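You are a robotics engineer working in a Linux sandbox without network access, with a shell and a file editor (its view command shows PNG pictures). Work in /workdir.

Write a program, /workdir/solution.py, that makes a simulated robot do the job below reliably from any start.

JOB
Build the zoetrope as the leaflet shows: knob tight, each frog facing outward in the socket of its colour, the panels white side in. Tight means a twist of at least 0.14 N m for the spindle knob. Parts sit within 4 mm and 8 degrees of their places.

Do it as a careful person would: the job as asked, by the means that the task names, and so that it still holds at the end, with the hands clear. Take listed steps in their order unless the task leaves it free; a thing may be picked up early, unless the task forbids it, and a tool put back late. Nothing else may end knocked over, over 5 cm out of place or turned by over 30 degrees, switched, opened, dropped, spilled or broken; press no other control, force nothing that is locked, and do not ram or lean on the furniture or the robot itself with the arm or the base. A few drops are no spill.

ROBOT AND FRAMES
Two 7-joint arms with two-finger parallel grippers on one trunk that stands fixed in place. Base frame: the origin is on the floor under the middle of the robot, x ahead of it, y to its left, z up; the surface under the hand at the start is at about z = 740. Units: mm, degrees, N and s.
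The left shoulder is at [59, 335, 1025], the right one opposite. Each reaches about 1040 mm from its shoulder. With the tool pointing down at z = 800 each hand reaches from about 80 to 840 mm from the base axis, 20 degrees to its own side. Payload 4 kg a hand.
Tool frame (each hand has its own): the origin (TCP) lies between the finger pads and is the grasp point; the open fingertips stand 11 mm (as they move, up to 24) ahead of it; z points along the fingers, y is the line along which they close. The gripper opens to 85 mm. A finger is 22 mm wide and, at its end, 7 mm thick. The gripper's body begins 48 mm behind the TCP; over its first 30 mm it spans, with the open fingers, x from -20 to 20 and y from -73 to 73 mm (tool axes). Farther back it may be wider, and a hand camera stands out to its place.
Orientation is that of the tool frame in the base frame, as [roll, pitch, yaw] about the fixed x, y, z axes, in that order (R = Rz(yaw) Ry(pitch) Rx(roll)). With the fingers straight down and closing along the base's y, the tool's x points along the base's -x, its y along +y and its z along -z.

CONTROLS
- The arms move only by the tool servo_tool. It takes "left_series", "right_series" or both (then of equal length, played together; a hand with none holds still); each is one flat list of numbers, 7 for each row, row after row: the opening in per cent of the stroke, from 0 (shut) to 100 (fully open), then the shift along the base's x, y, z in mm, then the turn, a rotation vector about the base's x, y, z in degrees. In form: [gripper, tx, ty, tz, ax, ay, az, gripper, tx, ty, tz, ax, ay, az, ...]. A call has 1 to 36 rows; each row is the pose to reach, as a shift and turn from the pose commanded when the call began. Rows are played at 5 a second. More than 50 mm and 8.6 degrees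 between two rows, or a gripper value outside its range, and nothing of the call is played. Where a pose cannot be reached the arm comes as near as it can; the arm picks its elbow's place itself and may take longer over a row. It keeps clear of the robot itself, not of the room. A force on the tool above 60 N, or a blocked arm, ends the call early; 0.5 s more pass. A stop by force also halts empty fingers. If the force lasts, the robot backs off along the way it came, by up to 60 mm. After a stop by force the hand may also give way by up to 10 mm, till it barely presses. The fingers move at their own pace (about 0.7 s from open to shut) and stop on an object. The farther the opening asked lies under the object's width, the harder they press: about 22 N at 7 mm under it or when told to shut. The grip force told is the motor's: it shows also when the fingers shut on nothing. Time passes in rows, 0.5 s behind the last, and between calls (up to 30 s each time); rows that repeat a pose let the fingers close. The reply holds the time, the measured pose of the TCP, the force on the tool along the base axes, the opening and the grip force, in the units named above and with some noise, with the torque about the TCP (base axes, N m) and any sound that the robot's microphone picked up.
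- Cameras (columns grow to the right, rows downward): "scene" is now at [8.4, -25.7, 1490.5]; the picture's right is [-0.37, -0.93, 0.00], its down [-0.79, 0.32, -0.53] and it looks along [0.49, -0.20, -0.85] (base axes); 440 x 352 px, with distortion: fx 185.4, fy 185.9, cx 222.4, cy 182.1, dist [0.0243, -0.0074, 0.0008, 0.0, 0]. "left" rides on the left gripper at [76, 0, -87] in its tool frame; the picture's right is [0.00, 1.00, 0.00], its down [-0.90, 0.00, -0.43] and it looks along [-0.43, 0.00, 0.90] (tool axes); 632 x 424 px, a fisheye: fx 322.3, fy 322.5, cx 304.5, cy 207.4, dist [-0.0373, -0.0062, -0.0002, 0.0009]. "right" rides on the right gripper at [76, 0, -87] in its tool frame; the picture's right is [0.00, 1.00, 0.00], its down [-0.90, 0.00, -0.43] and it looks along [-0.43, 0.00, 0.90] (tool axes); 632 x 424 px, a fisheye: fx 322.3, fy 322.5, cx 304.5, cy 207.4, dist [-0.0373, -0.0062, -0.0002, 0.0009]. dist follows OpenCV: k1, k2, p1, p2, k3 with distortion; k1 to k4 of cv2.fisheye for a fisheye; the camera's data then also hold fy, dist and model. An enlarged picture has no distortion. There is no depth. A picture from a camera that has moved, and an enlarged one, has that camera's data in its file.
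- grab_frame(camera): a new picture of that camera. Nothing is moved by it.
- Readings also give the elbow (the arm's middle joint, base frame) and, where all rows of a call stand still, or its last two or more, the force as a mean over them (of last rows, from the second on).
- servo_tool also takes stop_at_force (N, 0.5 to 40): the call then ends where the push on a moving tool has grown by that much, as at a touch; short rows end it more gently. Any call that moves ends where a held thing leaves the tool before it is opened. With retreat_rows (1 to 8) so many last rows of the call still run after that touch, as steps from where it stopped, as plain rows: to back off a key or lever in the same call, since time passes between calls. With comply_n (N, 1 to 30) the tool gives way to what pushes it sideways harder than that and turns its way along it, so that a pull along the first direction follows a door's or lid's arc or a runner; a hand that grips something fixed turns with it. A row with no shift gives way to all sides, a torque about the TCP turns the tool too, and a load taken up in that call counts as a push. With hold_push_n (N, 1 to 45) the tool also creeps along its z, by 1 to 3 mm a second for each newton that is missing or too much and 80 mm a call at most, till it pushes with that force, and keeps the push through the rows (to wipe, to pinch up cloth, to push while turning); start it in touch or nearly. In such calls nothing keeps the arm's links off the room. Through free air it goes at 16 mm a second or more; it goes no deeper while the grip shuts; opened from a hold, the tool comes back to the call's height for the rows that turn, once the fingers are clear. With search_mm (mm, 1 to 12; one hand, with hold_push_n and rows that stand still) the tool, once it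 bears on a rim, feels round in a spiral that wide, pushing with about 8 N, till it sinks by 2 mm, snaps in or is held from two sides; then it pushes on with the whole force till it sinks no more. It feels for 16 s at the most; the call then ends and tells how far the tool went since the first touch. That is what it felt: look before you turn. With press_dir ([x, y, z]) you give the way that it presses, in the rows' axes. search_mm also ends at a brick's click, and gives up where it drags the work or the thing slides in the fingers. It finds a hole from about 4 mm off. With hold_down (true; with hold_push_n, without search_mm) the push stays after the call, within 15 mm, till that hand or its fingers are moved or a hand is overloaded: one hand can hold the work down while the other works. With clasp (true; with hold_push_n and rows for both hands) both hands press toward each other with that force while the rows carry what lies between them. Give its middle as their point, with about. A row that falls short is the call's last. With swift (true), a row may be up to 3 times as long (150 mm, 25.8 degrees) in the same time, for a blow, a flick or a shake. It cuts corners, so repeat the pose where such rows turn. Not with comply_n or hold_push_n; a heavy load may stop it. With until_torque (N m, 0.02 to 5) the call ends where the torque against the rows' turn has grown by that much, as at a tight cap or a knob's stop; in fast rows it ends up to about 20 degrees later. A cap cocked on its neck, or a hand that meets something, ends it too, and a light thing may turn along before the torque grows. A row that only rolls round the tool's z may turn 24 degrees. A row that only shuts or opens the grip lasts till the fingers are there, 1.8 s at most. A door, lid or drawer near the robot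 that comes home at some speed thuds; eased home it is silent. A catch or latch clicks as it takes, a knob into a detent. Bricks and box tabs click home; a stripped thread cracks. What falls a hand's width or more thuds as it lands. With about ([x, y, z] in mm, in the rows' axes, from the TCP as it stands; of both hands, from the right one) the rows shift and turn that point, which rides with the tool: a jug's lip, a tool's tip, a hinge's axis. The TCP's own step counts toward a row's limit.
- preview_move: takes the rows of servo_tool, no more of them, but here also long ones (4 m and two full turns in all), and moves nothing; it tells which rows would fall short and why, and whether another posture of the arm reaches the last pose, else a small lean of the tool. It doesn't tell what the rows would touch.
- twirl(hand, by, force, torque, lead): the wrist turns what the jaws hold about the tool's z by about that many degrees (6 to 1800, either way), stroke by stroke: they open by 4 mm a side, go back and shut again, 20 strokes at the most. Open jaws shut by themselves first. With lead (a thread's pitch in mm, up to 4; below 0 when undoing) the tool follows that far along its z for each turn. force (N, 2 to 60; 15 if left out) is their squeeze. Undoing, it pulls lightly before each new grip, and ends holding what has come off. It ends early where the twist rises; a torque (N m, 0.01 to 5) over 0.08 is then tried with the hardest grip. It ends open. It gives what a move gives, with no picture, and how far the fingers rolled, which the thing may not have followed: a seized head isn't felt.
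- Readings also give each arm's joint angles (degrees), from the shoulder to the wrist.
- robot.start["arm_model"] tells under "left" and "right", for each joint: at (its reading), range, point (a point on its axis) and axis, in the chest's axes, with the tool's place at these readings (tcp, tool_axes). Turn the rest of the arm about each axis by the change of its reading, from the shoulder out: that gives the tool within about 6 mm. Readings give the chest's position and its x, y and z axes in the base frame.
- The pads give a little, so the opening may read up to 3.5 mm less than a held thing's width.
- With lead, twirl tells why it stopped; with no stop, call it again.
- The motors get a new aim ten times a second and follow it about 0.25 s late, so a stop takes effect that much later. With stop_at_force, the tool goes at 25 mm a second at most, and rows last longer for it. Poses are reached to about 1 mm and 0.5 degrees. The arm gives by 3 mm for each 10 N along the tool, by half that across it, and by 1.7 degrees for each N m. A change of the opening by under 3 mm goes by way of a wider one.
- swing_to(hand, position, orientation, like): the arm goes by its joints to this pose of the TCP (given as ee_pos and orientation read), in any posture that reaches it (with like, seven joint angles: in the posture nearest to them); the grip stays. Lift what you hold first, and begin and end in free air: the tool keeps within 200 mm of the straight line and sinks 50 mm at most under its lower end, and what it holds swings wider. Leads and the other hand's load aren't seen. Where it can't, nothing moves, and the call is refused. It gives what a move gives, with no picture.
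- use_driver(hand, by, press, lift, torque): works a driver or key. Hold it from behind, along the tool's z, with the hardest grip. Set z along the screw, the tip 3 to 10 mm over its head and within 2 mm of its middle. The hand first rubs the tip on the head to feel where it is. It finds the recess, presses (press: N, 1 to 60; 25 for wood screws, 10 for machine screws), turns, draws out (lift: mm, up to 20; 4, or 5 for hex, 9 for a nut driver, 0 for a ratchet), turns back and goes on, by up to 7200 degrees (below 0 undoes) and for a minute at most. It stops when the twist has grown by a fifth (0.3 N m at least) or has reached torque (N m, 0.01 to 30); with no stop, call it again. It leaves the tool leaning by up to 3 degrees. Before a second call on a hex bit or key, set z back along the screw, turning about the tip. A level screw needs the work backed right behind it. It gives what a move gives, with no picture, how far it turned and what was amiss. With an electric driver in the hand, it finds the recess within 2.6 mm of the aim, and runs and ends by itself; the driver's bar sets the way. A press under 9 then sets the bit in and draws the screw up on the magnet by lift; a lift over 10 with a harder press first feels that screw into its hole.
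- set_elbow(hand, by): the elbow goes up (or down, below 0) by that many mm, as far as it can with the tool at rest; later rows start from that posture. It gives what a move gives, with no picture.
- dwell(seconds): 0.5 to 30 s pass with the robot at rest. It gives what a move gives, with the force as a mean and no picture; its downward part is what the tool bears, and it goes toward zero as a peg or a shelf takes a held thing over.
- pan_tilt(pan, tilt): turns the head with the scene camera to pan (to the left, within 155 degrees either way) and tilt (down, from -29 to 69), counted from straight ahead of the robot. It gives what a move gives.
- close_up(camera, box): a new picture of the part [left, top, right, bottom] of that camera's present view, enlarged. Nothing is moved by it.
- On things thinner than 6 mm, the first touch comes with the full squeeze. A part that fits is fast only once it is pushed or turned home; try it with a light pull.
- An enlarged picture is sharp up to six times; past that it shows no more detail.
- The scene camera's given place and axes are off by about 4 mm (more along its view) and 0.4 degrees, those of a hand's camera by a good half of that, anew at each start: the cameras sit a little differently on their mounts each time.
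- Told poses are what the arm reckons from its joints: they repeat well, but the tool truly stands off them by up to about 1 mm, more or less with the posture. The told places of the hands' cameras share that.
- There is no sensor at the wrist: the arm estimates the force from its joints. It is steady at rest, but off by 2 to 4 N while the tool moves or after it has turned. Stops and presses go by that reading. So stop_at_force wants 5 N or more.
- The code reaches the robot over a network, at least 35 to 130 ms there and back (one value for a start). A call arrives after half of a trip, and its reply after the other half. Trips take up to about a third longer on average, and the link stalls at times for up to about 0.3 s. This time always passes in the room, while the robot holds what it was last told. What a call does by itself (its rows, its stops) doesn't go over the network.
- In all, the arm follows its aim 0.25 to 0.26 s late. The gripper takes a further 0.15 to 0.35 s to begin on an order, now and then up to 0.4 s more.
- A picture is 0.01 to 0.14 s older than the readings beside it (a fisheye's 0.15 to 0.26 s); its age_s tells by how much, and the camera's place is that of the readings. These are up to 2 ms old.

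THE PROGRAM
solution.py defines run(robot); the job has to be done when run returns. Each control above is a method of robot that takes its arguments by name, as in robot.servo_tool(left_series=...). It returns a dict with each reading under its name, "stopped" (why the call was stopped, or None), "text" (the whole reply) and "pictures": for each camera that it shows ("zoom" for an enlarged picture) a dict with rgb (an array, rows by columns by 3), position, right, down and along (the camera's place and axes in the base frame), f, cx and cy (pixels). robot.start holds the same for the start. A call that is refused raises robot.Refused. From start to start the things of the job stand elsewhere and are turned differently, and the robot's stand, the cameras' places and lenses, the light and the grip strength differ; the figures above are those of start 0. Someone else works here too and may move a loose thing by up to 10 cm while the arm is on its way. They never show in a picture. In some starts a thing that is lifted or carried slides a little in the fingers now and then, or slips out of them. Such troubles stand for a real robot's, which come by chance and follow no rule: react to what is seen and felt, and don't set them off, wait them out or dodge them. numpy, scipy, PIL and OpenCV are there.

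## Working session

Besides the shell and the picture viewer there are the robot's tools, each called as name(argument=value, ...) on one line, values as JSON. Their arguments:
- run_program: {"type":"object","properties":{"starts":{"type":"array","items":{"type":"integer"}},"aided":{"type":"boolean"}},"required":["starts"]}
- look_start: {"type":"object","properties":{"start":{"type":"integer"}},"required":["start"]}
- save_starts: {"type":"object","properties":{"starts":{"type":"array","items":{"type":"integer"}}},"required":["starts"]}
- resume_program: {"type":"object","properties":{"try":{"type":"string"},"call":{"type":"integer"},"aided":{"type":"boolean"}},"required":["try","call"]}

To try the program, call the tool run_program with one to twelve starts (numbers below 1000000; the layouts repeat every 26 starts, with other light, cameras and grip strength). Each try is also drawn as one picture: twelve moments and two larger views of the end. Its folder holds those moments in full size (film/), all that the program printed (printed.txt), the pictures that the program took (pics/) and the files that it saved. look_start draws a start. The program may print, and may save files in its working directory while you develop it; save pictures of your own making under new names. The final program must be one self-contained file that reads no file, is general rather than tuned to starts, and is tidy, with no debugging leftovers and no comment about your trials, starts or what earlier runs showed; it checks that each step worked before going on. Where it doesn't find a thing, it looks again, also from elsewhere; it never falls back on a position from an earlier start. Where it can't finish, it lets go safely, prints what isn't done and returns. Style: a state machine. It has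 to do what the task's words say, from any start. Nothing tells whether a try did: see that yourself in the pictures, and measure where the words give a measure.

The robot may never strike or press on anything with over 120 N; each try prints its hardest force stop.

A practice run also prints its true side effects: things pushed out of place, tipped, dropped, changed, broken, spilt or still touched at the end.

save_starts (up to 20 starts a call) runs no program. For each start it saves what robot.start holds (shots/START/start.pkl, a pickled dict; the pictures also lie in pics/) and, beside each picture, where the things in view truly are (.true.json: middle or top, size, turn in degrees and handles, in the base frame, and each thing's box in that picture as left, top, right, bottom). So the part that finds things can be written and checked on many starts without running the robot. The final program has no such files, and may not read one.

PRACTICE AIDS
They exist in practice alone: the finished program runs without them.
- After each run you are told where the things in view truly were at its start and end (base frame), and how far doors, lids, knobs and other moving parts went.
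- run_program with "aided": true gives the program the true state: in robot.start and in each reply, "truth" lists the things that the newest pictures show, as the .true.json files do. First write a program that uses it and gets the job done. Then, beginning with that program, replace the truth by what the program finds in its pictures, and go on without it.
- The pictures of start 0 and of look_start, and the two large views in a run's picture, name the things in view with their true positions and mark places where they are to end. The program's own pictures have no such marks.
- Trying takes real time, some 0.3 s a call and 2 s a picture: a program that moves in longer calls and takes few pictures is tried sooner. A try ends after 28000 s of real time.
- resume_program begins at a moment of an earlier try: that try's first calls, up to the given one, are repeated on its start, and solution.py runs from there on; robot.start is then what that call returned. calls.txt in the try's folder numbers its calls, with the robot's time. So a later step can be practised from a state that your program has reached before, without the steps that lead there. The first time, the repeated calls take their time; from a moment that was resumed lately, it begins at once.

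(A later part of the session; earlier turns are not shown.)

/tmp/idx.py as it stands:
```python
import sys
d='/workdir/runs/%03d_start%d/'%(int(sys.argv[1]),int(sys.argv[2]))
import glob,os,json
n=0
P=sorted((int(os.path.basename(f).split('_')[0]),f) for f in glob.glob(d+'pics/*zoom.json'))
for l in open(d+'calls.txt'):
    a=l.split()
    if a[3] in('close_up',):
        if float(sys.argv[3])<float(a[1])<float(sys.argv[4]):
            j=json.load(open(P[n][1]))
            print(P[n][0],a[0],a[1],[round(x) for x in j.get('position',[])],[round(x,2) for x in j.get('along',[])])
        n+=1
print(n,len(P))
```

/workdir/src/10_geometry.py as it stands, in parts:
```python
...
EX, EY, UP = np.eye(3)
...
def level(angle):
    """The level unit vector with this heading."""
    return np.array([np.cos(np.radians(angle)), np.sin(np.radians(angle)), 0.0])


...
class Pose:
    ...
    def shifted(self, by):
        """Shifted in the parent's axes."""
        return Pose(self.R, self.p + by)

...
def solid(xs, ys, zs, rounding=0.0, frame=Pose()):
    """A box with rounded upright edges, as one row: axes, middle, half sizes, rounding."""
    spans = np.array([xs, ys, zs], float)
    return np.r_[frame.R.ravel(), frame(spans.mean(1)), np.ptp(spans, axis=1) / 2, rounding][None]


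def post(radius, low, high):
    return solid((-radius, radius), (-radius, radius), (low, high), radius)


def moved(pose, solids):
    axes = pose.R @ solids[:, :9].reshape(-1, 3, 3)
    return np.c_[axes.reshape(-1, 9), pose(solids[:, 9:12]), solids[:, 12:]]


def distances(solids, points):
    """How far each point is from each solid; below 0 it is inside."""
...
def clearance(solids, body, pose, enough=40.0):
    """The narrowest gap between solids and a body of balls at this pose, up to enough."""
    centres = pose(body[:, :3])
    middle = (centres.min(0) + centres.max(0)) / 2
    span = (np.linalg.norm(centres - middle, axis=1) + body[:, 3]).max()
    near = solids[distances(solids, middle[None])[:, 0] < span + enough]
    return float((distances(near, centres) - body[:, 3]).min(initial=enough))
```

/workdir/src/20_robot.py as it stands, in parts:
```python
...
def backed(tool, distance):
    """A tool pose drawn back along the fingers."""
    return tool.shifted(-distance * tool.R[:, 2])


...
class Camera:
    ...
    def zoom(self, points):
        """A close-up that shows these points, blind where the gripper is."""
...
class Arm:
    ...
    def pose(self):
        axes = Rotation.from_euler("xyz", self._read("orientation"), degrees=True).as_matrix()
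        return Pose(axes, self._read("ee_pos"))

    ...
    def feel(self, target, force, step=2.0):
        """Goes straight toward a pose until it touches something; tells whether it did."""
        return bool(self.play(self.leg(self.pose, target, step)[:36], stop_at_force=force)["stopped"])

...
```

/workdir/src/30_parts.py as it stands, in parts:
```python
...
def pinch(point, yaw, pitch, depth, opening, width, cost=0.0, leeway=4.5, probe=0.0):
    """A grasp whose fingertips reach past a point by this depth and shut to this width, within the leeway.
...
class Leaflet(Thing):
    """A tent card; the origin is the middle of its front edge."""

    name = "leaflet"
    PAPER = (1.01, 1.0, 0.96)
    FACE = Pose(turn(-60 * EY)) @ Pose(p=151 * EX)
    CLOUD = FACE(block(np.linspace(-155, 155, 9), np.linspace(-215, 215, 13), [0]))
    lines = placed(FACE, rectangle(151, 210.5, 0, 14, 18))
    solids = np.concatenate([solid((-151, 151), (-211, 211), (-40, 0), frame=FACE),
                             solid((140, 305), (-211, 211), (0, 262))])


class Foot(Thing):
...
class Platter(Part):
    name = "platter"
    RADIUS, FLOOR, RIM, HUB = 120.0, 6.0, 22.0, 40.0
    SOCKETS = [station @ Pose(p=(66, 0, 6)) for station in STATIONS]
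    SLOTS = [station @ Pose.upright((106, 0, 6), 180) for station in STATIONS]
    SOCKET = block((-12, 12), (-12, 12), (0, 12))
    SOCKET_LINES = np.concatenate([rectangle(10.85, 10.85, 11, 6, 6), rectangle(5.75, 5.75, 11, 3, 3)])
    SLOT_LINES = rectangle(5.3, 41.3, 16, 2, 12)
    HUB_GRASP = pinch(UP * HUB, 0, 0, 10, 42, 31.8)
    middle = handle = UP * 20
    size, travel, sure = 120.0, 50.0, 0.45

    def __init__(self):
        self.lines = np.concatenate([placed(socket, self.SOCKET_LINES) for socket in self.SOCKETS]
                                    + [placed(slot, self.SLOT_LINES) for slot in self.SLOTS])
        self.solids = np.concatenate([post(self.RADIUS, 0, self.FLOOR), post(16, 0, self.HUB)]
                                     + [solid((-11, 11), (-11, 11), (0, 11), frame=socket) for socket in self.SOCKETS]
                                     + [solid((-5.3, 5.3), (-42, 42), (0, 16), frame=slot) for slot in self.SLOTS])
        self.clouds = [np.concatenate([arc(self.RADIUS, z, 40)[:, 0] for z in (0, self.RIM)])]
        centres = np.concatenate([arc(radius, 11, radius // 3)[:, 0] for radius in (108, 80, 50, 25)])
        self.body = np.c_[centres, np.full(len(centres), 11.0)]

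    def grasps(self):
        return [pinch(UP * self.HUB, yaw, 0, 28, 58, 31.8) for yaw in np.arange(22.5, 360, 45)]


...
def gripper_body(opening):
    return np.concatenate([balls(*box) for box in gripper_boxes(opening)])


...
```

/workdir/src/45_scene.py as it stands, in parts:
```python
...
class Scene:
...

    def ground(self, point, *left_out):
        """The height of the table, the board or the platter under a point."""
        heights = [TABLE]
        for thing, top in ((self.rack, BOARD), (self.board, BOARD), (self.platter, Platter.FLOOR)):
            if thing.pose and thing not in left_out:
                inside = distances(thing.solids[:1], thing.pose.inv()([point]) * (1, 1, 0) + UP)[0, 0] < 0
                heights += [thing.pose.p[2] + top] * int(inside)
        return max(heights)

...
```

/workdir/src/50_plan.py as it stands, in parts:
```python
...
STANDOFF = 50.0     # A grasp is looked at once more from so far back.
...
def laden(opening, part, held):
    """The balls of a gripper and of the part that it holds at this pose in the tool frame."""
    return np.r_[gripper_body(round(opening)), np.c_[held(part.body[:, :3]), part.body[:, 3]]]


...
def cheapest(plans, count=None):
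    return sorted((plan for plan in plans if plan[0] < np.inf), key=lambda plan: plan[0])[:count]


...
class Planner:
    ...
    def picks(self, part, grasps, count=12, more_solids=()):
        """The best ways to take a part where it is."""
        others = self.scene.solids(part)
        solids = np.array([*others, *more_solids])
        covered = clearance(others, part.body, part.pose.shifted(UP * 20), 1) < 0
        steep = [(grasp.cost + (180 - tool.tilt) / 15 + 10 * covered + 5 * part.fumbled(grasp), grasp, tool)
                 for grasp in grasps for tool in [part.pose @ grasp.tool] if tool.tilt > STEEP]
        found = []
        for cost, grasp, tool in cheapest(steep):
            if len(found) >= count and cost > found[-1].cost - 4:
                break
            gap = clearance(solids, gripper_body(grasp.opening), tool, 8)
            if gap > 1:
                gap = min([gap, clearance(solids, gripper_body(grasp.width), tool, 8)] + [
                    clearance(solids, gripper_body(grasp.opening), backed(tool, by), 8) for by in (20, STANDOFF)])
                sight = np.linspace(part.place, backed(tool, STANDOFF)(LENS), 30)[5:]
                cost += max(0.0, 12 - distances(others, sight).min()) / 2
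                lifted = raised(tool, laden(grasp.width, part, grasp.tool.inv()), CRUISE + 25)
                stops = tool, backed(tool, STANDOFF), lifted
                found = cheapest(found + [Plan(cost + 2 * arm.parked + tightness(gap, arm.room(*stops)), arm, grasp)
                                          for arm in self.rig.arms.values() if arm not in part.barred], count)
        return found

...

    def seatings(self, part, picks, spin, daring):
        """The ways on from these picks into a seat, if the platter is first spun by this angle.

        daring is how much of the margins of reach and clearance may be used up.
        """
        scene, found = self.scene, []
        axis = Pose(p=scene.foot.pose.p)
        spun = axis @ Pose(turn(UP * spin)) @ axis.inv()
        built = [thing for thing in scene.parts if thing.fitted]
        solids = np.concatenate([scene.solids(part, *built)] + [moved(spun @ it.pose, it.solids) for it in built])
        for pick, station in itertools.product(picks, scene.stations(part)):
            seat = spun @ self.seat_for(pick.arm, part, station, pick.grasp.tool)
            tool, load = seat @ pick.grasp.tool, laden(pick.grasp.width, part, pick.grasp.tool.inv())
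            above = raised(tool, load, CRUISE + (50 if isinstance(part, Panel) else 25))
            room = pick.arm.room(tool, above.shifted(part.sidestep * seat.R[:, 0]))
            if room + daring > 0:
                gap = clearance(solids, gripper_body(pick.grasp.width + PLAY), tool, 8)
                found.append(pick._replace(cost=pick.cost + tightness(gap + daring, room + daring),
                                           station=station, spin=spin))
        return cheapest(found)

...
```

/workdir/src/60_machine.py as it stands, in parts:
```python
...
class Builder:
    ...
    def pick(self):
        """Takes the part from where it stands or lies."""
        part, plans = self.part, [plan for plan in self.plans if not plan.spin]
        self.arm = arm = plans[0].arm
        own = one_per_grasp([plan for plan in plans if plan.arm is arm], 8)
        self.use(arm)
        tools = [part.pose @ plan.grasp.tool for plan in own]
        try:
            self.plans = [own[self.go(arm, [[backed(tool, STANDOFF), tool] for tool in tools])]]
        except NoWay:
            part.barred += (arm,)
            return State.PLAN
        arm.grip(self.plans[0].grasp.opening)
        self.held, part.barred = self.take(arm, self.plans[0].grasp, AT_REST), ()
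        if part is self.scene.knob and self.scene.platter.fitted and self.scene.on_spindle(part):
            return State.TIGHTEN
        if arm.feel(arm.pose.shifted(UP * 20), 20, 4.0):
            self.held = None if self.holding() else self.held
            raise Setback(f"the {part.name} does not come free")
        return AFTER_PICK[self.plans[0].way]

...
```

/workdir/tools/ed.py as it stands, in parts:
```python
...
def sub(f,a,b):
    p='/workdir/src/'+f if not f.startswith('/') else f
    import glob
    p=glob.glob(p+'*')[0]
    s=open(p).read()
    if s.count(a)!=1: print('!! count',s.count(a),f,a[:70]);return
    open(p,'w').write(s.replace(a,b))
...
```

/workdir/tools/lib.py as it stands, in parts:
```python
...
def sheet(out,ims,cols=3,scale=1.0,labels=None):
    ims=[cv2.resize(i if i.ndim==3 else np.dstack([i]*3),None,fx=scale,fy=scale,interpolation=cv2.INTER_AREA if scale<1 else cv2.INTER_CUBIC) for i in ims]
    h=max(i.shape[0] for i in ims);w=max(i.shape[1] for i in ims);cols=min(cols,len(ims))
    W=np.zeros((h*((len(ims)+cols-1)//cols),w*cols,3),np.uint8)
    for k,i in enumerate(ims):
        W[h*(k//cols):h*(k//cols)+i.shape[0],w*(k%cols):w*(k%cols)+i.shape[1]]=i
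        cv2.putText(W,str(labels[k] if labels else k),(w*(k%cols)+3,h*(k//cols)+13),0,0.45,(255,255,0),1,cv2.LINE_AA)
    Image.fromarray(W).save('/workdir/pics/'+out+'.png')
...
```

```bash
cd /workdir; for s in 151 152 153 154 155 156 157 158 159 160 161; do echo "== $s $(tail -1 runs/033_start$s/calls.txt)"; cat runs/033_start$s/printed.txt; done; cat tools/ed.py tools/final.sh tools/exp.sh; sed -n 310,335p src/60_machine.py; cat tools/debug.py | head -120
```

```text
== 151 629 1160.1 s swing_to
The zoetrope is built.
== 152 1091 2083.7 s swing_to
carry: the right arm stopped in row 7 (right hand): the held thing left the tool; the commanded pose is now the measured one
release: the panel 7 is not seen in its seat
carry: the left arm stopped in row 10 (left hand): the held thing left the tool; the commanded pose is now the measured one
pick: the fingers shut to 69 mm, which is not the panel 4
offer: the panel 4 was not made out in the hand
locate: the panel 4 is not where it was
locate: the panel 4 is not where it was
release: the panel 1 is not seen in its seat
The zoetrope is built.
== 153 714 1277.0 s swing_to
The zoetrope is built.
== 154 914 1750.8 s swing_to
carry: the platter's place is not clear
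locate: the green frog is not where it was
pick: the green frog is not where it was
locate: the blue frog is not where it was
carry: the right arm stopped in row 14 (right hand): the held thing left the tool; the commanded pose is now the measured one
The zoetrope is built.
== 155 661 1268.8 s swing_to
release: the panel 2 is not seen in its seat
The zoetrope is built.
== 156 819 1503.0 s swing_to
carry: the left arm stopped in row 29 (left hand): the held thing left the tool; the commanded pose is now the measured one
carry: the right arm stopped in row 21 (right hand): the held thing left the tool; the commanded pose is now the measured one
The zoetrope is built.
== 157 741 1360.9 s servo_tool
The zoetrope is built.
== 158 741 1343.6 s swing_to
carry: the right arm stopped in row 24 (right hand): the held thing left the tool; the commanded pose is now the measured one
The zoetrope is built.
== 159 820 1566.4 s servo_tool
pick: the red frog is not where it was
locate: the red frog is not where it was
locate: the blue frog is not where it was
pick: the left arm fell short by 8 mm and 1 degrees
pick: the panel 5 is not where it was
pick: the panel 4 is not where it was
pick: the panel 1 is not where it was
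The zoetrope is built.
== 160 769 1410.3 s servo_tool
The zoetrope is built.
== 161 727 1393.9 s swing_to
locate: the green frog is not where it was
The zoetrope is built.
import sys
def sub(f,a,b):
    p='/workdir/src/'+f if not f.startswith('/') else f
    import glob
    p=glob.glob(p+'*')[0]
    s=open(p).read()
    if s.count(a)!=1: print('!! count',s.count(a),f,a[:70]);return
    open(p,'w').write(s.replace(a,b))
def between(f,a,b,new):
    import glob
    p=glob.glob('/workdir/src/'+f+'*')[0];s=open(p).read()
    assert s.count(a)==1,(s.count(a),a)
    i=s.index(a);j=s.index(b,i+1) if b else len(s)
    open(p,'w').write(s[:i]+new+s[j:])
#!/bin/bash
cd /workdir; python3 - <<'P'
import glob
open('solution.py','w').write('\n\n\n'.join(open(f).read().strip('\n') for f in sorted(glob.glob('src/*.py')))+'\n')
P
python3 -m py_compile solution.py; wc -l solution.py
#!/bin/bash
# builds solution.py from src + tracing + the experiment on stdin
cd /workdir; (for f in src/*.py; do cat $f; echo; echo; done; cat tools/debug.py; cat) > solution.py; python3 -m py_compile solution.py
        scene.refresh(views[0], part)
        place, near_platter = part.place, scene.near_platter(part)
        if near_platter:
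            self.look_at_platter(self.arm)
        fit = scene.measure(views, part)
        if near_platter and part is not scene.knob:
            nearest = min(scene.stations(part), key=lambda station: norm(scene.seat(part, station).p - place))
            if scene.check_seat(views, part, nearest, fit):
                return State.CHOOSE
        if fit.merit < part.sure or norm(fit.pose(part.middle) - place) > 25:
            part.misses += (place,)
            pose, part.merit = best_fit([scene.weighed(part, fit), scene.spot(views[0], part)])
            part.pose = pose if part.merit > part.sure / 2 else None
            raise Setback(f"the {part.name} is not where it was")
        (part.pose, part.merit), part.misses = fit, ()
        if part is scene.platter and scene.is_home(part, None):
            part.fitted = True
            return State.CHOOSE
        return State.PLAN

    def plan(self):
        """Decides how to take the part."""
        part = self.part
        self.plans = self.planner.plans(part, self.aside)
        if not self.plans:
            part.barred = ()

# ---- development-only tracing, left out of the final build
import time as _time, pickle as _pickle, os as _os, traceback as _tb, builtins as _bi
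np.set_printoptions(precision=1,suppress=True,linewidth=200)
_LOG=None;MISREADINGS=()
def _log(*a):
    if _LOG: _bi.print(*a,file=_LOG,flush=True)
    else: _bi.print(*a)
def print(*a): _log('!!',*a)
def _pp(p): return 'None' if p is None else '[%.1f %.1f %.1f] y%.1f t%.1f'%(*p.p,p.yaw,p.tilt)
class _Trace:
    def __init__(s,robot):
        s._r=robot;s.start=dict(robot.start);s.Refused=robot.Refused;s.n=0;s.t0=_time.time();s.rec=[];s.t=0
        if 'arm_model' not in s.start: s.start['arm_model']=_ARM
        s.start.setdefault('pictures',{});s.start.pop('truth',None)
        s.rec.append(('start',{},s.strip(s.start)))
    def strip(s,r): return {**r,'pictures':{c:{k:v for k,v in p.items() if k!='rgb'} for c,p in r.get('pictures',{}).items()}}
    def __getattr__(s,name):
        f=getattr(s._r,name)
        def g(**k):
            s.n+=1
            try: r=f(**k)
            except s.Refused as e:
                s.rec.append((name,k,str(e)));_log(f"  #{s.n} {name} REFUSED {e}");raise
            x=s.strip(r)
            if name not in('close_up','grab_frame'): x.pop('truth',None)
            s.rec.append((name,k,x));r.pop('truth',None);s.t=r.get('time',s.t)
            if name in('close_up','grab_frame'): _log(f"  #{s.n} pic {k.get('camera')}");return r
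            if name=='dwell': return r
            if name=='preview_move':
                if 'short' in r['text']: _log(f"  #{s.n} preview {r['text'][:200]}")
                return r
            h=k.get('hand') or ('left' if 'left_series' in k else 'right')
            ex={a:(b[:90] if isinstance(b,str) else b) for a,b in r.items() if not a.startswith(('left_','right_','chest','head','stopped in')) and 'joints allow' not in a and a not in('text','truth','pictures','time') and b is not None}
            op={a:b for a,b in k.items() if not a.endswith('series') and a not in('hand','position','like','orientation','press_dir')}
            _log(f"  #{s.n} t{r['time']} {name[:5]} {h[0]} {r[h+'_ee_pos']} {r[h+'_orientation']} F{r[h+'_contact_force']} T{r[h+'_torque'][2]} w{r[h+'_grip_width']} q{[int(v) for v in r[h+'_joint angles']]} {op or ''} {ex or ''}".replace(', ',','))
            return r
        return g
def _spy(name):
    f=globals()[name]
    def g(*a,**k):
        r=f(*a,**k)
        if name=='refit':
            pose,fr=a[1:3];axes=fr.R;_log('    refit m%.2f d%s r%s'%(r.merit,((r.pose@pose.inv())(fr.p)-fr.p)@axes,turn_vector(r.pose.R@pose.R.T)@axes),'tip',(r.pose.p-pose.p)@axes)
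        else: _log('    %s m%.2f %s'%(name,r.merit,_pp(r.pose)))
        return r
    globals()[name]=g
for _n in('refit','mount_error'): _spy(_n)
def _P(p): return None if p is None else (p.R.tolist(),p.p.tolist())
def _U(p): return None if p is None else Pose(*p)
def _snap(b):
    plain=lambda o:{k:(v.item() if isinstance(v,np.generic) else v) for k,v in vars(o).items() if isinstance(v,(int,float,bool,np.generic,type(None))) and k not in('pose','part','held')}
    return dict(things={t.name:(_P(t.pose),plain(t)) for t in b.scene.things},me=plain(b),part=b.part and b.part.name,arm=b.arm.side,held=_P(b.held),
      plans=[(float(p.cost),p.arm.side,(_P(p.grasp.tool),)+tuple(float(v) for v in p.grasp[1:]),p.station,float(p.spin),p.way.name) for p in b.plans[:12]],
      cams={c.name:_P(c.error) for c in [b.rig.head]+[a.camera for a in b.arms]},open={a.side:float(a.opening) for a in b.arms},
      casts={c.name:c.cast.tolist() for c in [b.rig.head]+[a.camera for a in b.arms]},racked={p.name:_P(p.rack_pose) for p in b.scene.panels})
def _restore(b,s):
    for t in b.scene.things:
        p,d=s['things'][t.name];t.pose=_U(p);vars(t).update(d)
        if t.name==s['part']: b.part=t
    vars(b).update(s['me']);b.arm=b.rig.arms[s['arm']];b.held=_U(s['held'])
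    b.plans=[Plan(c,b.rig.arms[a],Grasp(_U(g[0]),*(g[1:]+(4.5,)*(len(g)==4)+(0.,))[:5]),Way[d] if isinstance(d,str) else Way.DIRECT,st,sp) for c,a,g,st,sp,d in s['plans']]
    for c in [b.rig.head]+[a.camera for a in b.arms]: c.error=_U(s['cams'][c.name])
    for a in b.arms: a.opening=s['open'][a.side]
    for c in [b.rig.head]+[a.camera for a in b.arms]: c.cast=np.array(s.get('casts',{}).get(c.name,(1.11,1,.87)))
    for p,sl in zip(b.scene.panels,Rack.SLOTS): p.rack_pose=b.scene.rack.pose and b.scene.rack.pose@sl
class _Builder(Builder):
    snaps=[];events=[];stop=None
    def step(b,state):
        tr=b.rig.robot;b.snaps.append((state.name,tr.n,_snap(b)))
        _log(f"== {len(b.snaps)-1} {state.name} {b.part.name if b.part else ''} {b.arm.side} t{tr.t} w{_time.time()-tr.t0:.0f}",_pp(b.part.pose)+' m%.2f'%b.part.merit if b.part else '',
             'c%.1f st%s spin%s'%(b.plans[0].cost,b.plans[0].station,b.plans[0].spin) if b.plans and state.name in('PICK','SPIN','INSERT') else '')
        if b.stop and b.stop(state): return State.DONE
        try: n=super().step(state)
        except Exception: _log(_tb.format_exc());b.events.append('CRASH '+state.name);return State.DONE
        if n is State.RECOVER: b.events.append(state.name[:4].lower()+':'+(b.part.name.replace(' frog','').replace('anel ','') if b.part else ''))
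        if tr.t>_TMAX: b.events.append('TIMEOUT');return State.DONE
        return n
    def look_at_platter(b,arm):
        o=b.scene.platter.pose;super().look_at_platter(arm);n=b.scene.platter.pose;_log('    platter',_pp(n),'d',n.p-o.p,'%.1f'%wrap(n.yaw-o.yaw))
    def measure_foot(b,arm):
        r=super().measure_foot(arm);_log('    foot',_pp(b.scene.foot.pose));return r
    def twist(b,arm):
        r=super().twist(arm);_log('    twist %.2f grip %s'%(r,max(x[2].get(arm.side+'_finger_force',0) for x in b.rig.robot.rec[-30:] if isinstance(x[2],dict))));return r
_TMAX=2400;_RESUME=None;_STOP=None
def run(robot):
    global _LOG
    _LOG=open('trace.txt','w');tr=_Trace(robot);b=_Builder(tr)
    if _STOP: b.stop=lambda st:_STOP(b,st)
    try:
        if _RESUME:
            _restore(b,_RESUME[2]);st=State[_RESUME[0]]
            while st is not State.DONE: st=b.step(st)
        else: b.run()
    finally: _pickle.dump(dict(rec=tr.rec,snaps=b.snaps,events=b.events),open('rec.pkl','wb'))
    _bi.print(sum(p.fitted for p in b.scene.parts),'fitted',' '.join(b.events)[:300])
_ARM={'left': {'at': [-7.93, 28.61, -38.62, 84.0, 18.15, 73.77, 147.64], 'range': [[-175.0, 175.0], [-126.0, 126.0], [-175.0, 175.0], [2.0, 145.0], [-175.0, 175.0], [-117.0, 117.0], [-175.0, 175.0]], 'point': [[60.0, 330.0, -128.4], [59.3, 335.3, 0.0], [158.2, 355.5, 184.7], [255.2, 364.0, 371.3], [421.4, 251.5, 314.8], [507.2, 196.9, 285.1], [507.0, 196.9, 117.6]], 'axis': [[0.0, 0.0, -1.0], [-0.138, 0.9904, 0.0], [0.4743, 0.0661, 0.8779], [0.4349, 0.8494, -0.2989], [0.8108, -0.5138, -0.2804], [0.5353, 0.8447, 0.0001], [-0.0007, 0.0006, -1.0]], 'slides': [False, False, False, False, False, False, False], 'tcp': [506.9, 197.0, -24.4], 'tool_axes': [[-1.0, 0.0, 0.0007], [0.0, 1.0, 0.0006], [-0.0007, 0.0006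, -1.0]]}, 'right': {'at': [-25.84, 32.58, -65.46, 83.33, 29.63, 82.77, 140.15], 'range': [[-175.0, 175.0], [-126.0, 126.0], [-175.0, 175.0], [2.0, 145.0], [-175.0, 175.0], [-117.0, 117.0], [-175.0, 175.0]], 'point': [[60.0, -330.0, -128.4], [57.7, -334.8, 0.0], [156.9, -390.0, 177.3], [255.6, -434.8, 357.7], [411.3, -298.1, 334.9], [492.1, -230.7, 321.7], [492.2, -230.5, 154.2]], 'axis': [[0.0, 0.0, 1.0], [0.4358, 0.9, 0.0], [-0.4847, 0.2347, -0.8426], [-0.5088, 0.7079, 0.4899], [-0.7629, -0.6344, 0.1243], [-0.6395, 0.7688, -0.0009], [-0.0018, -0.0004, 1.0]], 'slides': [False, False, False, False, False, False, False], 'tcp': [492.5, -230.5, 12.2], 'tool_axes': [[-1.0, 0.0017, -0.0018], [0.0017, 1.0, 0.0004], [0.0018, 0.0004, -1.0]]}}
```

```bash
cd /workdir/tools; cat > /tmp/e.py <<'E'
from lib import *
ims=[];L=[]
for s in range(151,162):
    Z=sorted(glob.glob('/workdir/runs/033_start%d/pics/*zoom.png'%s),key=lambda f:int(os.path.basename(f).split('_')[0]))
    ims.append(np.array(Image.open(Z[-1]).convert('RGB')));L.append(s)
sheet('a',ims,4,.7,L)
E
PYTHONPATH=$PYTHONPATH:. python3 /tmp/e.py
```

```text
(no output)
```

View /workdir/pics/a.png

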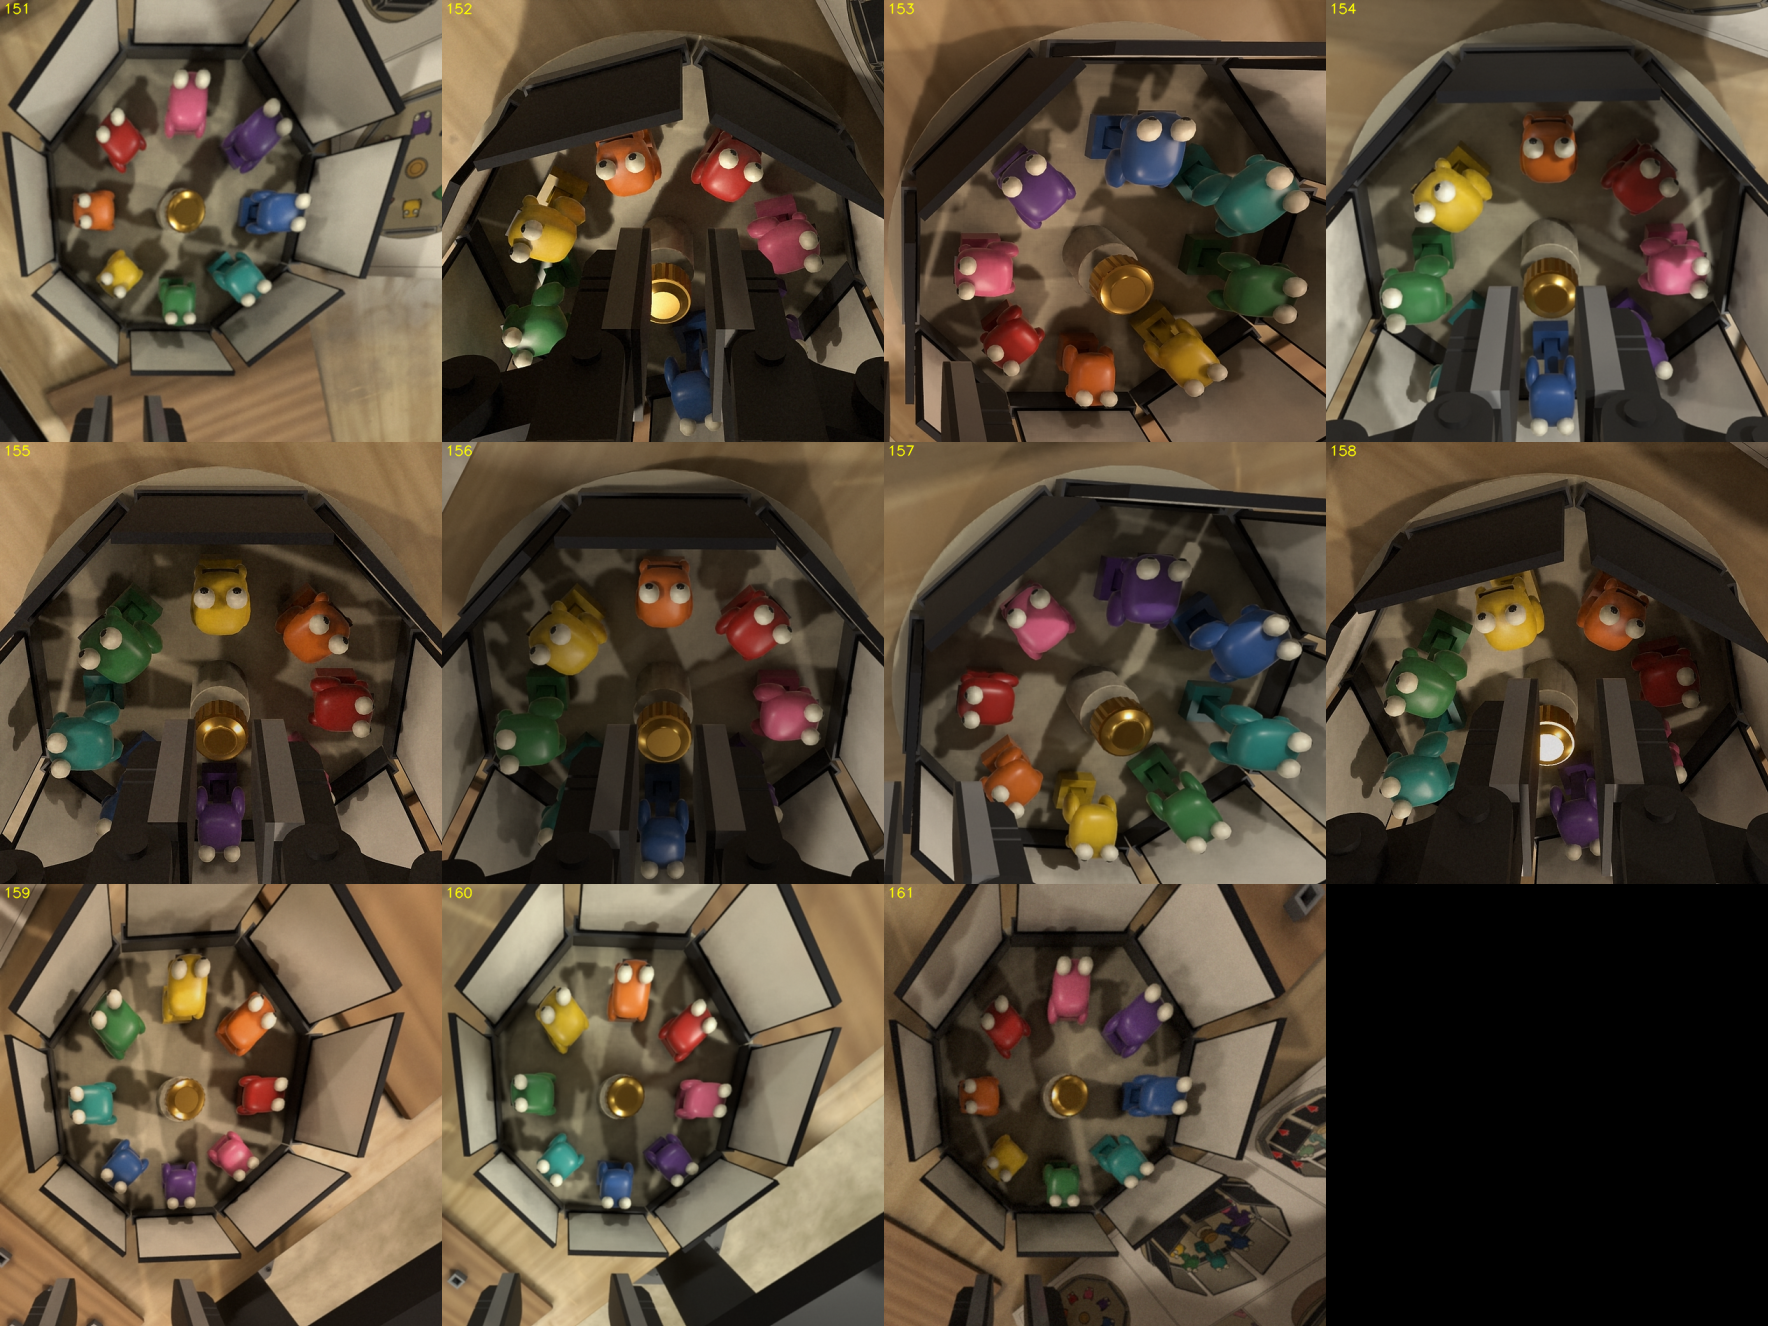

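```bash
cd /workdir/tools; diff -r ../src ../backup/src_033 && echo same; cat > /tmp/e.py <<'E'
from ed import *
sub('30','''                             solid((140, 305), (-211, 211), (0, 262))])
''','''                             solid((140, 305), (-211, 211), (0, 262))])
    HOLLOW = solid((-151, 151), (-211, 211), (-131, 0), frame=FACE)
''')
sub('30','''    HUB_GRASP = pinch(UP * HUB, 0, 0, 10, 42, 31.8)
''','''    HOLLOW = post(RADIUS, -Foot.COLLAR, -14)
    HUB_GRASP = pinch(UP * HUB, 0, 0, 10, 42, 31.8)
''')
sub('45','''    def ground(self, point, *left_out):
''','''    def hollows(self):
        """The spaces under the leaflet and under the mounted platter, out of which nothing can rise straight up."""
        return np.concatenate([moved(thing.pose, thing.HOLLOW)
                               for thing in [self.leaflet] + [self.platter] * self.platter.fitted])

    def ground(self, point, *left_out):
''')
sub('50','''        others = self.scene.solids(part)
        solids = np.array([*others, *more_solids])
''','''        others, hollows = self.scene.solids(part), self.scene.hollows()
        solids = np.array([*others, *more_solids])
''')
sub('50','''            gap = clearance(solids, gripper_body(grasp.opening), tool, 8)
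            if gap > 1:
''','''            gap = clearance(solids, gripper_body(grasp.opening), tool, 8)
            if gap > 1 and clearance(hollows, gripper_body(grasp.opening), backed(tool, STANDOFF), 8) > 1:
''')
sub('50','''    def seatings(self, part, picks, spin, daring):
''','''    def way_out(self, arm, part, held):
        """The poses by which a part is lifted; if it or the fingers are under something, they are drawn out first."""
        solids, hollows = self.scene.solids(part), self.scene.hollows()
        start, body, found = arm.pose, laden(arm.width, part, held), []
        if clearance(hollows, body, start) > 8:
            return [start.shifted(UP * 20)]

        def gaps(shift):
            return np.minimum((distances(solids, start(body[:, :3]) + shift) - body[:, 3]).min(1), 4)

        for bearing in range(0, 360, 20):
            steps = np.arange(0, 150, 7)[:, None] * level(bearing)
            count = sum(clearance(hollows, body, start.shifted(step)) < 16 for step in steps[:-1])
            for rise in (20,) if part.stands else (20, 12, 4):
                squeeze = max((gaps(0) - gaps(step + UP * rise)).max() for step in steps[:count + 1])
                found.append((count + 3 * squeeze - rise / 10, UP * rise, steps[count]))
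        _, lift, step = cheapest(found)[0]
        return [start.shifted(lift), start.shifted(lift + step)]

    def seatings(self, part, picks, spin, daring):
''')
sub('60','''        if arm.feel(arm.pose.shifted(UP * 20), 20, 4.0):
            self.held = None if''','''        if any(arm.feel(pose, 20, 4.0) for pose in self.planner.way_out(arm, part, self.held)):
            self.held = None if''')
E
PYTHONPATH=$PYTHONPATH:. python3 /tmp/e.py; grep -n "fitted *=\|fitted," ../src/*.py; python3 /tmp/idx.py 33 159 850 1400 | awk '{printf "%s | ", $0}'; awk '$2>850 && $2<1300' ../runs/033_start159/calls.txt | awk '{printf "%s:%s:%s  ", $1,$2,substr($4,1,2)}'; cat sim.py | head -60
```

```text
same
../src/30_parts.py:105:    fitted = False
../src/45_scene.py:259:        part.station, part.fitted = station, False
../src/45_scene.py:263:            part.fitted = self.is_home(part, station)
../src/60_machine.py:326:            part.fitted = True
../src/60_machine.py:389:        self.part, self.aside, neighbour.fitted = neighbour, True, False
446 410 851.4 [646, -199, 993] [-0.39, 0.18, -0.9] | 451 415 862.2 [769, 159, 941] [-0.24, 0.36, -0.9] | 460 423 877.5 [512, -91, 1002] [-0.01, -0.43, -0.9] | 461 424 878.3 [512, -91, 1002] [-0.01, -0.43, -0.9] | 463 426 881.8 [517, -90, 955] [-0.02, -0.42, -0.91] | 464 427 882.7 [517, -90, 956] [-0.02, -0.43, -0.9] | 469 432 890.1 [516, -90, 930] [-0.02, -0.43, -0.9] | 472 435 894.0 [517, -90, 978] [-0.02, -0.43, -0.9] | 473 436 894.9 [517, -90, 978] [-0.02, -0.43, -0.9] | 476 439 898.5 [374, 223, 990] [-0.02, -0.43, -0.9] | 478 441 900.0 [289, 227, 989] [-0.01, -0.43, -0.9] | 484 447 915.1 [357, 173, 1022] [-0.42, 0.11, -0.9] | 486 449 916.6 [377, 253, 1024] [-0.41, 0.11, -0.91] | 491 453 922.4 [407, 277, 936] [-0.23, -0.37, -0.9] | 499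 461 938.2 [478, -160, 997] [0.3, -0.31, -0.9] | 500 462 938.5 [478, -160, 997] [0.3, -0.31, -0.9] | 502 464 940.6 [480, -161, 949] [0.31, -0.3, -0.9] | 503 465 941.0 [480, -161, 950] [0.31, -0.3, -0.9] | 508 470 948.1 [480, -159, 924] [0.31, -0.31, -0.9] | 511 473 952.2 [479, -158, 973] [0.31, -0.31, -0.9] | 512 474 953.1 [479, -158, 973] [0.31, -0.31, -0.9] | 515 477 955.1 [550, -197, 1082] [0.3, -0.3, -0.9] | 517 479 956.6 [609, -137, 1082] [0.3, -0.31, -0.9] | 524 485 974.4 [639, 260, 1036] [-0.31, -0.3, -0.9] | 526 487 975.8 [723, 261, 1036] [-0.31, -0.31, -0.9] | 531 492 986.9 [682, 186, 992] [0.03, 0.42, -0.91] | 540 501 1002.2 [504, -41, 1042] [0.43, 0.0, -0.9] | 541 502 1002.5 [504, -41, 1042] [0.43, 0.0, -0.9] | 543 504 1004.9 [506, -40, 1000] [0.41, -0.0, -0.91] | 544 505 1005.8 [506, -40, 1001] [0.41, -0.0, -0.91] | 553 513 1019.7 [504, -108, 1018] [0.41, -0.01, -0.91] | 554 514 1020.4 [504, -108, 1018] [0.41, -0.01, -0.91] | 558 518 1027.4 [601, 262, 1036] [0.22, 0.37, -0.9] | 560 520 1029.0 [686, 261, 1037] [0.22, 0.37, -0.9] | 569 529 1050.0 [549, -197, 1082] [-0.3, 0.31, -0.9] | 571 531 1051.5 [608, -138, 1082] [-0.3, 0.31, -0.9] | 575 535 1062.1 [563, 261, 1036] [-0.3, -0.3, -0.9] | 577 537 1063.6 [647, 262, 1036] [-0.3, -0.3, -0.9] | 581 541 1071.4 [605, 183, 991] [0.04, 0.43, -0.9] | 590 549 1084.0 [434, -133, 1039] [0.3, 0.31, -0.9] | 591 550 1084.7 [435, -133, 1039] [0.3, 0.31, -0.9] | 593 552 1087.0 [434, -130, 998] [0.31, 0.3, -0.9] | 594 553 1087.3 [434, -130, 998] [0.31, 0.3, -0.9] | 602 561 1101.3 [486, -180, 1018] [0.31, 0.3, -0.9] | 603 562 1102.0 [486, -180, 1017] [0.3, 0.3, -0.9] | 606 565 1106.0 [525, 262, 1036] [0.31, 0.3, -0.9] | 608 567 1107.5 [610, 261, 1036] [0.3, 0.3, -0.9] | 612 571 1113.6 [599, 166, 981] [-0.15, 0.55, -0.82] | 617 576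 1124.9 [550, -197, 1083] [-0.3, 0.3, -0.91] | 619 578 1126.3 [610, -137, 1083] [-0.31, 0.3, -0.9] | 624 582 1136.8 [486, 262, 1036] [-0.31, -0.31, -0.9] | 626 584 1138.2 [572, 262, 1036] [-0.31, -0.3, -0.9] | 630 588 1145.7 [530, 184, 981] [0.03, 0.43, -0.9] | 636 594 1160.7 [548, -198, 1082] [-0.3, 0.3, -0.9] | 638 596 1162.1 [608, -139, 1083] [-0.3, 0.3, -0.9] | 642 600 1176.5 [494, 263, 1031] [-0.3, -0.3, -0.9] | 644 602 1177.9 [579, 264, 1032] [-0.3, -0.31, -0.9] | 651 608 1193.2 [535, 185, 991] [0.01, 0.43, -0.9] | 659 616 1206.4 [452, -244, 1040] [0.0, 0.43, -0.9] | 660 617 1206.8 [452, -244, 1040] [0.0, 0.43, -0.9] | 662 619 1208.6 [452, -243, 998] [0.0, 0.43, -0.9] | 663 620 1208.9 [452, -243, 998] [0.0, 0.43, -0.9] | 671 628 1223.1 [522, -241, 1016] [-0.0, 0.42, -0.91] | 672 629 1223.9 [522, -241, 1016] [-0.0, 0.42, -0.91] | 676 633 1234.9 [411, 262, 1037] [-0.3, -0.31, -0.9] | 678 635 1236.3 [495, 262, 1038] [-0.3, -0.31, -0.9] | 682 639 1245.7 [454, 158, 975] [0.02, 0.6, -0.8] | 692 648 1264.0 [600, -11, 1022] [0.44, -0.43, -0.79] | 693 649 1264.7 [600, -11, 1022] [0.44, -0.43, -0.79] | 695 651 1267.0 [603, -14, 982] [0.42, -0.42, -0.8] | 696 652 1267.7 [602, -13, 982] [0.42, -0.42, -0.8] | 704 660 1281.6 [545, -56, 1001] [0.42, -0.42, -0.8] | 705 661 1282.4 [546, -55, 1001] [0.42, -0.42, -0.8] | 708 664 1285.8 [457, 261, 1037] [0.12, -0.42, -0.9] | 710 666 1287.2 [374, 262, 1039] [0.12, -0.41, -0.9] | 715 671 1298.4 [418, 158, 965] [0.02, 0.59, -0.81] | 719 675 1303.8 [537, -168, 1082] [-0.0, 0.44, -0.9] | 721 677 1305.2 [620, -167, 1082] [-0.0, 0.43, -0.9] | 724 680 1318.6 [471, 262, 1029] [-0.18, 0.0, -0.98] | 726 682 1320.0 [389, 261, 1030] [-0.18, -0.0, -0.98] | 730 686 1325.6 [498, 154, 973] [-0.0, 0.61, -0.8] | 739 694 1341.0 [556, -324, 1022] [-0.44,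 0.42, -0.79] | 740 695 1342.2 [556, -324, 1022] [-0.44, 0.43, -0.79] | 742 697 1344.0 [556, -325, 981] [-0.43, 0.43, -0.79] | 743 698 1344.4 [556, -325, 981] [-0.43, 0.43, -0.79] | 751 706 1357.8 [614, -280, 998] [-0.44, 0.42, -0.8] | 752 707 1358.2 [613, -280, 998] [-0.44, 0.42, -0.8] | 755 710 1362.2 [464, 265, 1032] [-0.42, -0.12, -0.9] | 757 712 1363.7 [379, 265, 1032] [-0.41, -0.12, -0.91] | 761 716 1370.2 [423, 154, 974] [0.0, 0.61, -0.8] | 769 724 1385.8 [674, -292, 1023] [-0.61, -0.01, -0.79] | 770 725 1386.6 [674, -292, 1024] [-0.61, -0.01, -0.79] | 772 727 1388.5 [674, -292, 980] [-0.61, -0.01, -0.79] | 773 728 1389.2 [674, -292, 980] [-0.61, -0.01, -0.79] | 229 229 | 408:850.4:se  409:851.3:se  410:851.4:cl  411:855.6:se  412:855.7:pr  413:860.4:se  414:862.2:se  415:862.2:cl  416:863.7:se  417:865.9:se  418:867.0:se  419:869.3:se  420:871.0:se  421:871.1:pr  422:877.5:se  423:877.5:cl  424:878.3:cl  425:881.8:se  426:881.8:cl  427:882.7:cl  428:884.0:se  429:884.9:se  430:885.7:se  431:890.1:se  432:890.1:cl  433:892.2:se  434:894.0:se  435:894.0:cl  436:894.9:cl  437:895.7:pr  438:898.5:se  439:898.5:cl  440:899.9:se  441:900.0:cl  442:902.6:se  443:906.0:se  444:909.8:sw  445:909.9:pr  446:915.1:se  447:915.1:cl  448:916.5:se  449:916.6:cl  450:917.3:pr  451:920.8:se  452:922.4:se  453:922.4:cl  454:923.9:se  455:926.1:se  456:927.3:se  457:929.2:se  458:930.8:se  459:931.0:pr  460:938.1:se  461:938.2:cl  462:938.5:cl  463:940.5:se  464:940.6:cl  465:941.0:cl  466:942.2:se  467:943.2:se  468:944.2:se  469:948.1:se  470:948.1:cl  471:950.4:se  472:952.1:se  473:952.2:cl  474:953.1:cl  475:953.5:pr  476:955.1:se  477:955.1:cl  478:956.5:se  479:956.6:cl  480:966.1:se  481:967.7:se  482:970.7:sw  483:970.8:pr  484:974.4:se  485:974.4:cl  486:975.8:se  487:975.8:cl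  488:979.7:sw  489:979.7:pr  490:984.9:se  491:986.8:se  492:986.9:cl  493:988.2:se  494:990.3:se  495:991.5:se  496:993.4:se  497:995.0:se  498:997.9:sw  499:998.0:pr  500:1002.1:se  501:1002.2:cl  502:1002.5:cl  503:1004.9:se  504:1004.9:cl  505:1005.8:cl  506:1007.6:se  507:1008.6:se  508:1009.5:se  509:1014.6:se  510:1016.3:se  511:1018.1:se  512:1019.6:se  513:1019.7:cl  514:1020.4:cl  515:1023.8:sw  516:1023.9:pr  517:1027.3:se  518:1027.4:cl  519:1028.9:se  520:1029.0:cl  521:1034.4:sw  522:1034.5:pr  523:1039.6:se  524:1041.6:se  525:1042.5:se  526:1046.3:se  527:1046.4:pr  528:1050.0:se  529:1050.0:cl  530:1051.4:se  531:1051.5:cl  532:1058.6:se  533:1058.7:pr  534:1062.1:se  535:1062.1:cl  536:1063.5:se  537:1063.6:cl  538:1064.5:pr  539:1069.6:se  540:1071.4:se  541:1071.4:cl  542:1072.6:se  543:1074.9:se  544:1076.1:se  545:1078.0:se  546:1079.6:se  547:1079.8:pr  548:1083.9:se  549:1084.0:cl  550:1084.7:cl  551:1087.0:se  552:1087.0:cl  553:1087.3:cl  554:1089.2:se  555:1090.1:se  556:1091.1:se  557:1096.2:se  558:1098.0:se  559:1099.7:se  560:1101.3:se  561:1101.3:cl  562:1102.0:cl  563:1102.6:pr  564:1106.0:se  565:1106.0:cl  566:1107.4:se  567:1107.5:cl  568:1109.4:pr  569:1111.8:se  570:1113.5:se  571:1113.6:cl  572:1115.8:se  573:1121.1:se  574:1121.2:pr  575:1124.8:se  576:1124.9:cl  577:1126.2:se  578:1126.3:cl  579:1133.4:se  580:1133.6:pr  581:1136.7:se  582:1136.8:cl  583:1138.2:se  584:1138.2:cl  585:1139.2:pr  586:1144.3:se  587:1145.7:se  588:1145.7:cl  589:1148.2:se  590:1153.3:se  591:1156.9:sw  592:1157.1:pr  593:1160.6:se  594:1160.7:cl  595:1162.0:se  596:1162.1:cl  597:1173.1:se  598:1173.3:pr  599:1176.5:se  600:1176.5:cl  601:1177.9:se  602:1177.9:cl  603:1181.6:se  604:1186.5:sw  605:1186.6:pr  606:1191.8:se  607:1193.1:se  608:1193.2:cl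  609:1194.5:se  610:1196.6:se  611:1197.8:se  612:1199.7:se  613:1201.3:se  614:1201.4:pr  615:1206.4:se  616:1206.4:cl  617:1206.8:cl  618:1208.5:se  619:1208.6:cl  620:1208.9:cl  621:1210.8:se  622:1211.8:se  623:1212.7:se  624:1218.0:se  625:1219.6:se  626:1221.5:se  627:1223.1:se  628:1223.1:cl  629:1223.9:cl  630:1229.4:se  631:1229.5:pr  632:1234.8:se  633:1234.9:cl  634:1236.2:se  635:1236.3:cl  636:1238.8:pr  637:1243.9:se  638:1245.7:se  639:1245.7:cl  640:1247.0:se  641:1249.1:se  642:1250.3:se  643:1252.2:se  644:1253.8:se  645:1254.0:pr  646:1260.8:se  647:1263.9:se  648:1264.0:cl  649:1264.7:cl  650:1266.9:se  651:1267.0:cl  652:1267.7:cl  653:1269.5:se  654:1270.5:se  655:1271.5:se  656:1276.7:se  657:1278.2:se  658:1280.0:se  659:1281.5:se  660:1281.6:cl  661:1282.4:cl  662:1283.0:pr  663:1285.7:se  664:1285.8:cl  665:1287.2:se  666:1287.2:cl  667:1288.9:pr  668:1294.5:se  669:1296.6:se  670:1298.4:se  671:1298.4:cl  """own little drop model, built from the solution's own solids: gives plausible rest poses for dropped parts"""
from replay import *
import mujoco,lib,io
lib._LOG=io.StringIO()
def q(R): x=Rotation.from_matrix(R).as_quat();return [x[3],*x[:3]]
def J(v): return ' '.join('%.6f'%a for a in np.ravel(v))
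def model(scene,part):
    g=[]
    x,y,_=scene.rack.pose.p
    S=np.r_[solid((x-205,x+490),(y-995,y+205),(TABLE-100,TABLE)),scene.solids(part)[1:]]
    for s in S:
        R=s[:9].reshape(3,3);h=s[12:15]/1e3
        if s[15]>=s[12]-1e-6 and s[15]>0: g.append(f'<geom type="cylinder" size="{h[0]} {h[2]}" pos="{J(s[9:12]/1e3)}" quat="{J(q(R))}"/>')
        else: g.append(f'<geom type="box" size="{J(h)}" pos="{J(s[9:12]/1e3)}" quat="{J(q(R))}"/>')
    clouds=part.clouds
    meshes=''.join(f'<mesh name="m{i}" vertex="{J(c[::1+len(c)//130]/1e3)}"/>' for i,c in enumerate(clouds))
    body=''.join(f'<geom type="mesh" mesh="m{i}"/>' for i in range(len(clouds)))
    if isinstance(part,Panel): meshes='';body='<geom type="box" size=".002 .038 .05" pos="0 0 .05"/>'
    return mujoco.MjModel.from_xml_string(f'<mujoco><option timestep="0.0005" cone="elliptic"/><default><geom friction="0.6 0.002 0.0002" condim="6" solref="0.003 0.6"/></default><asset>{meshes}</asset><worldbody>{"".join(g)}<body><freejoint/>{body}</body></worldbody></mujoco>')
def drop(m,pose,vel,rng):
    d=mujoco.MjData(m);d.qpos[:]=[*(pose.p/1e3),*q(pose.R)];d.qvel[:3]=np.array(vel)/1e3+rng.normal(0,.01,3);d.qvel[3:]=rng.normal(0,.7,3)
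    mujoco.mj_step(m,d,5000)
    return Pose(Rotation.from_quat([*d.qpos[4:],d.qpos[3]]).as_matrix(),d.qpos[:3]*1e3)
if __name__=='__main__':
    rng=np.random.default_rng(0);out=[]
    for run,s in [(22,int(d.split('start')[1])) for d in glob.glob('/workdir/runs/022_*')]+[(21,int(d.split('start')[1])) for d in glob.glob('/workdir/runs/021_*')]:
        R=Rep(run,s)
        for k,(name,n,sn) in enumerate(R.snaps[:-1]):
            if name!='CARRY' or R.snaps[k-1][0]!='PICK' or R.snaps[k+1][0]!='INSERT' or sn['part']=='platter': continue
            try: b,st=R.at(k)
            except Exception as e: print(run,s,k,e);break
            got=[]
            def go(arm,courses,again=True):
                if arm is b.arm: got.append(b.planner.route(arm,courses[0][0],*b.load(arm)))
                raise End('x')
            b.go=go;b.use=lambda a:0
            try: b.step(st)
            except End: pass
            if not got or not got[0]: continue
            rows=[b.arm.pose]+got[0]+got[0][-1:];m=model(b.scene,b.part)
            for _ in range(4):
                i=int(rng.integers(len(rows)-1));P=drop(m,rows[i]@b.held,(rows[i+1].p-rows[i].p)*5,rng)
                out.append(dict(key=(run,s,k),name=b.part.name,pose=(P.R,P.p),f=i/len(rows)))
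    pickle.dump(out,open('/tmp/drops.pkl','wb'));print(len(out))
```

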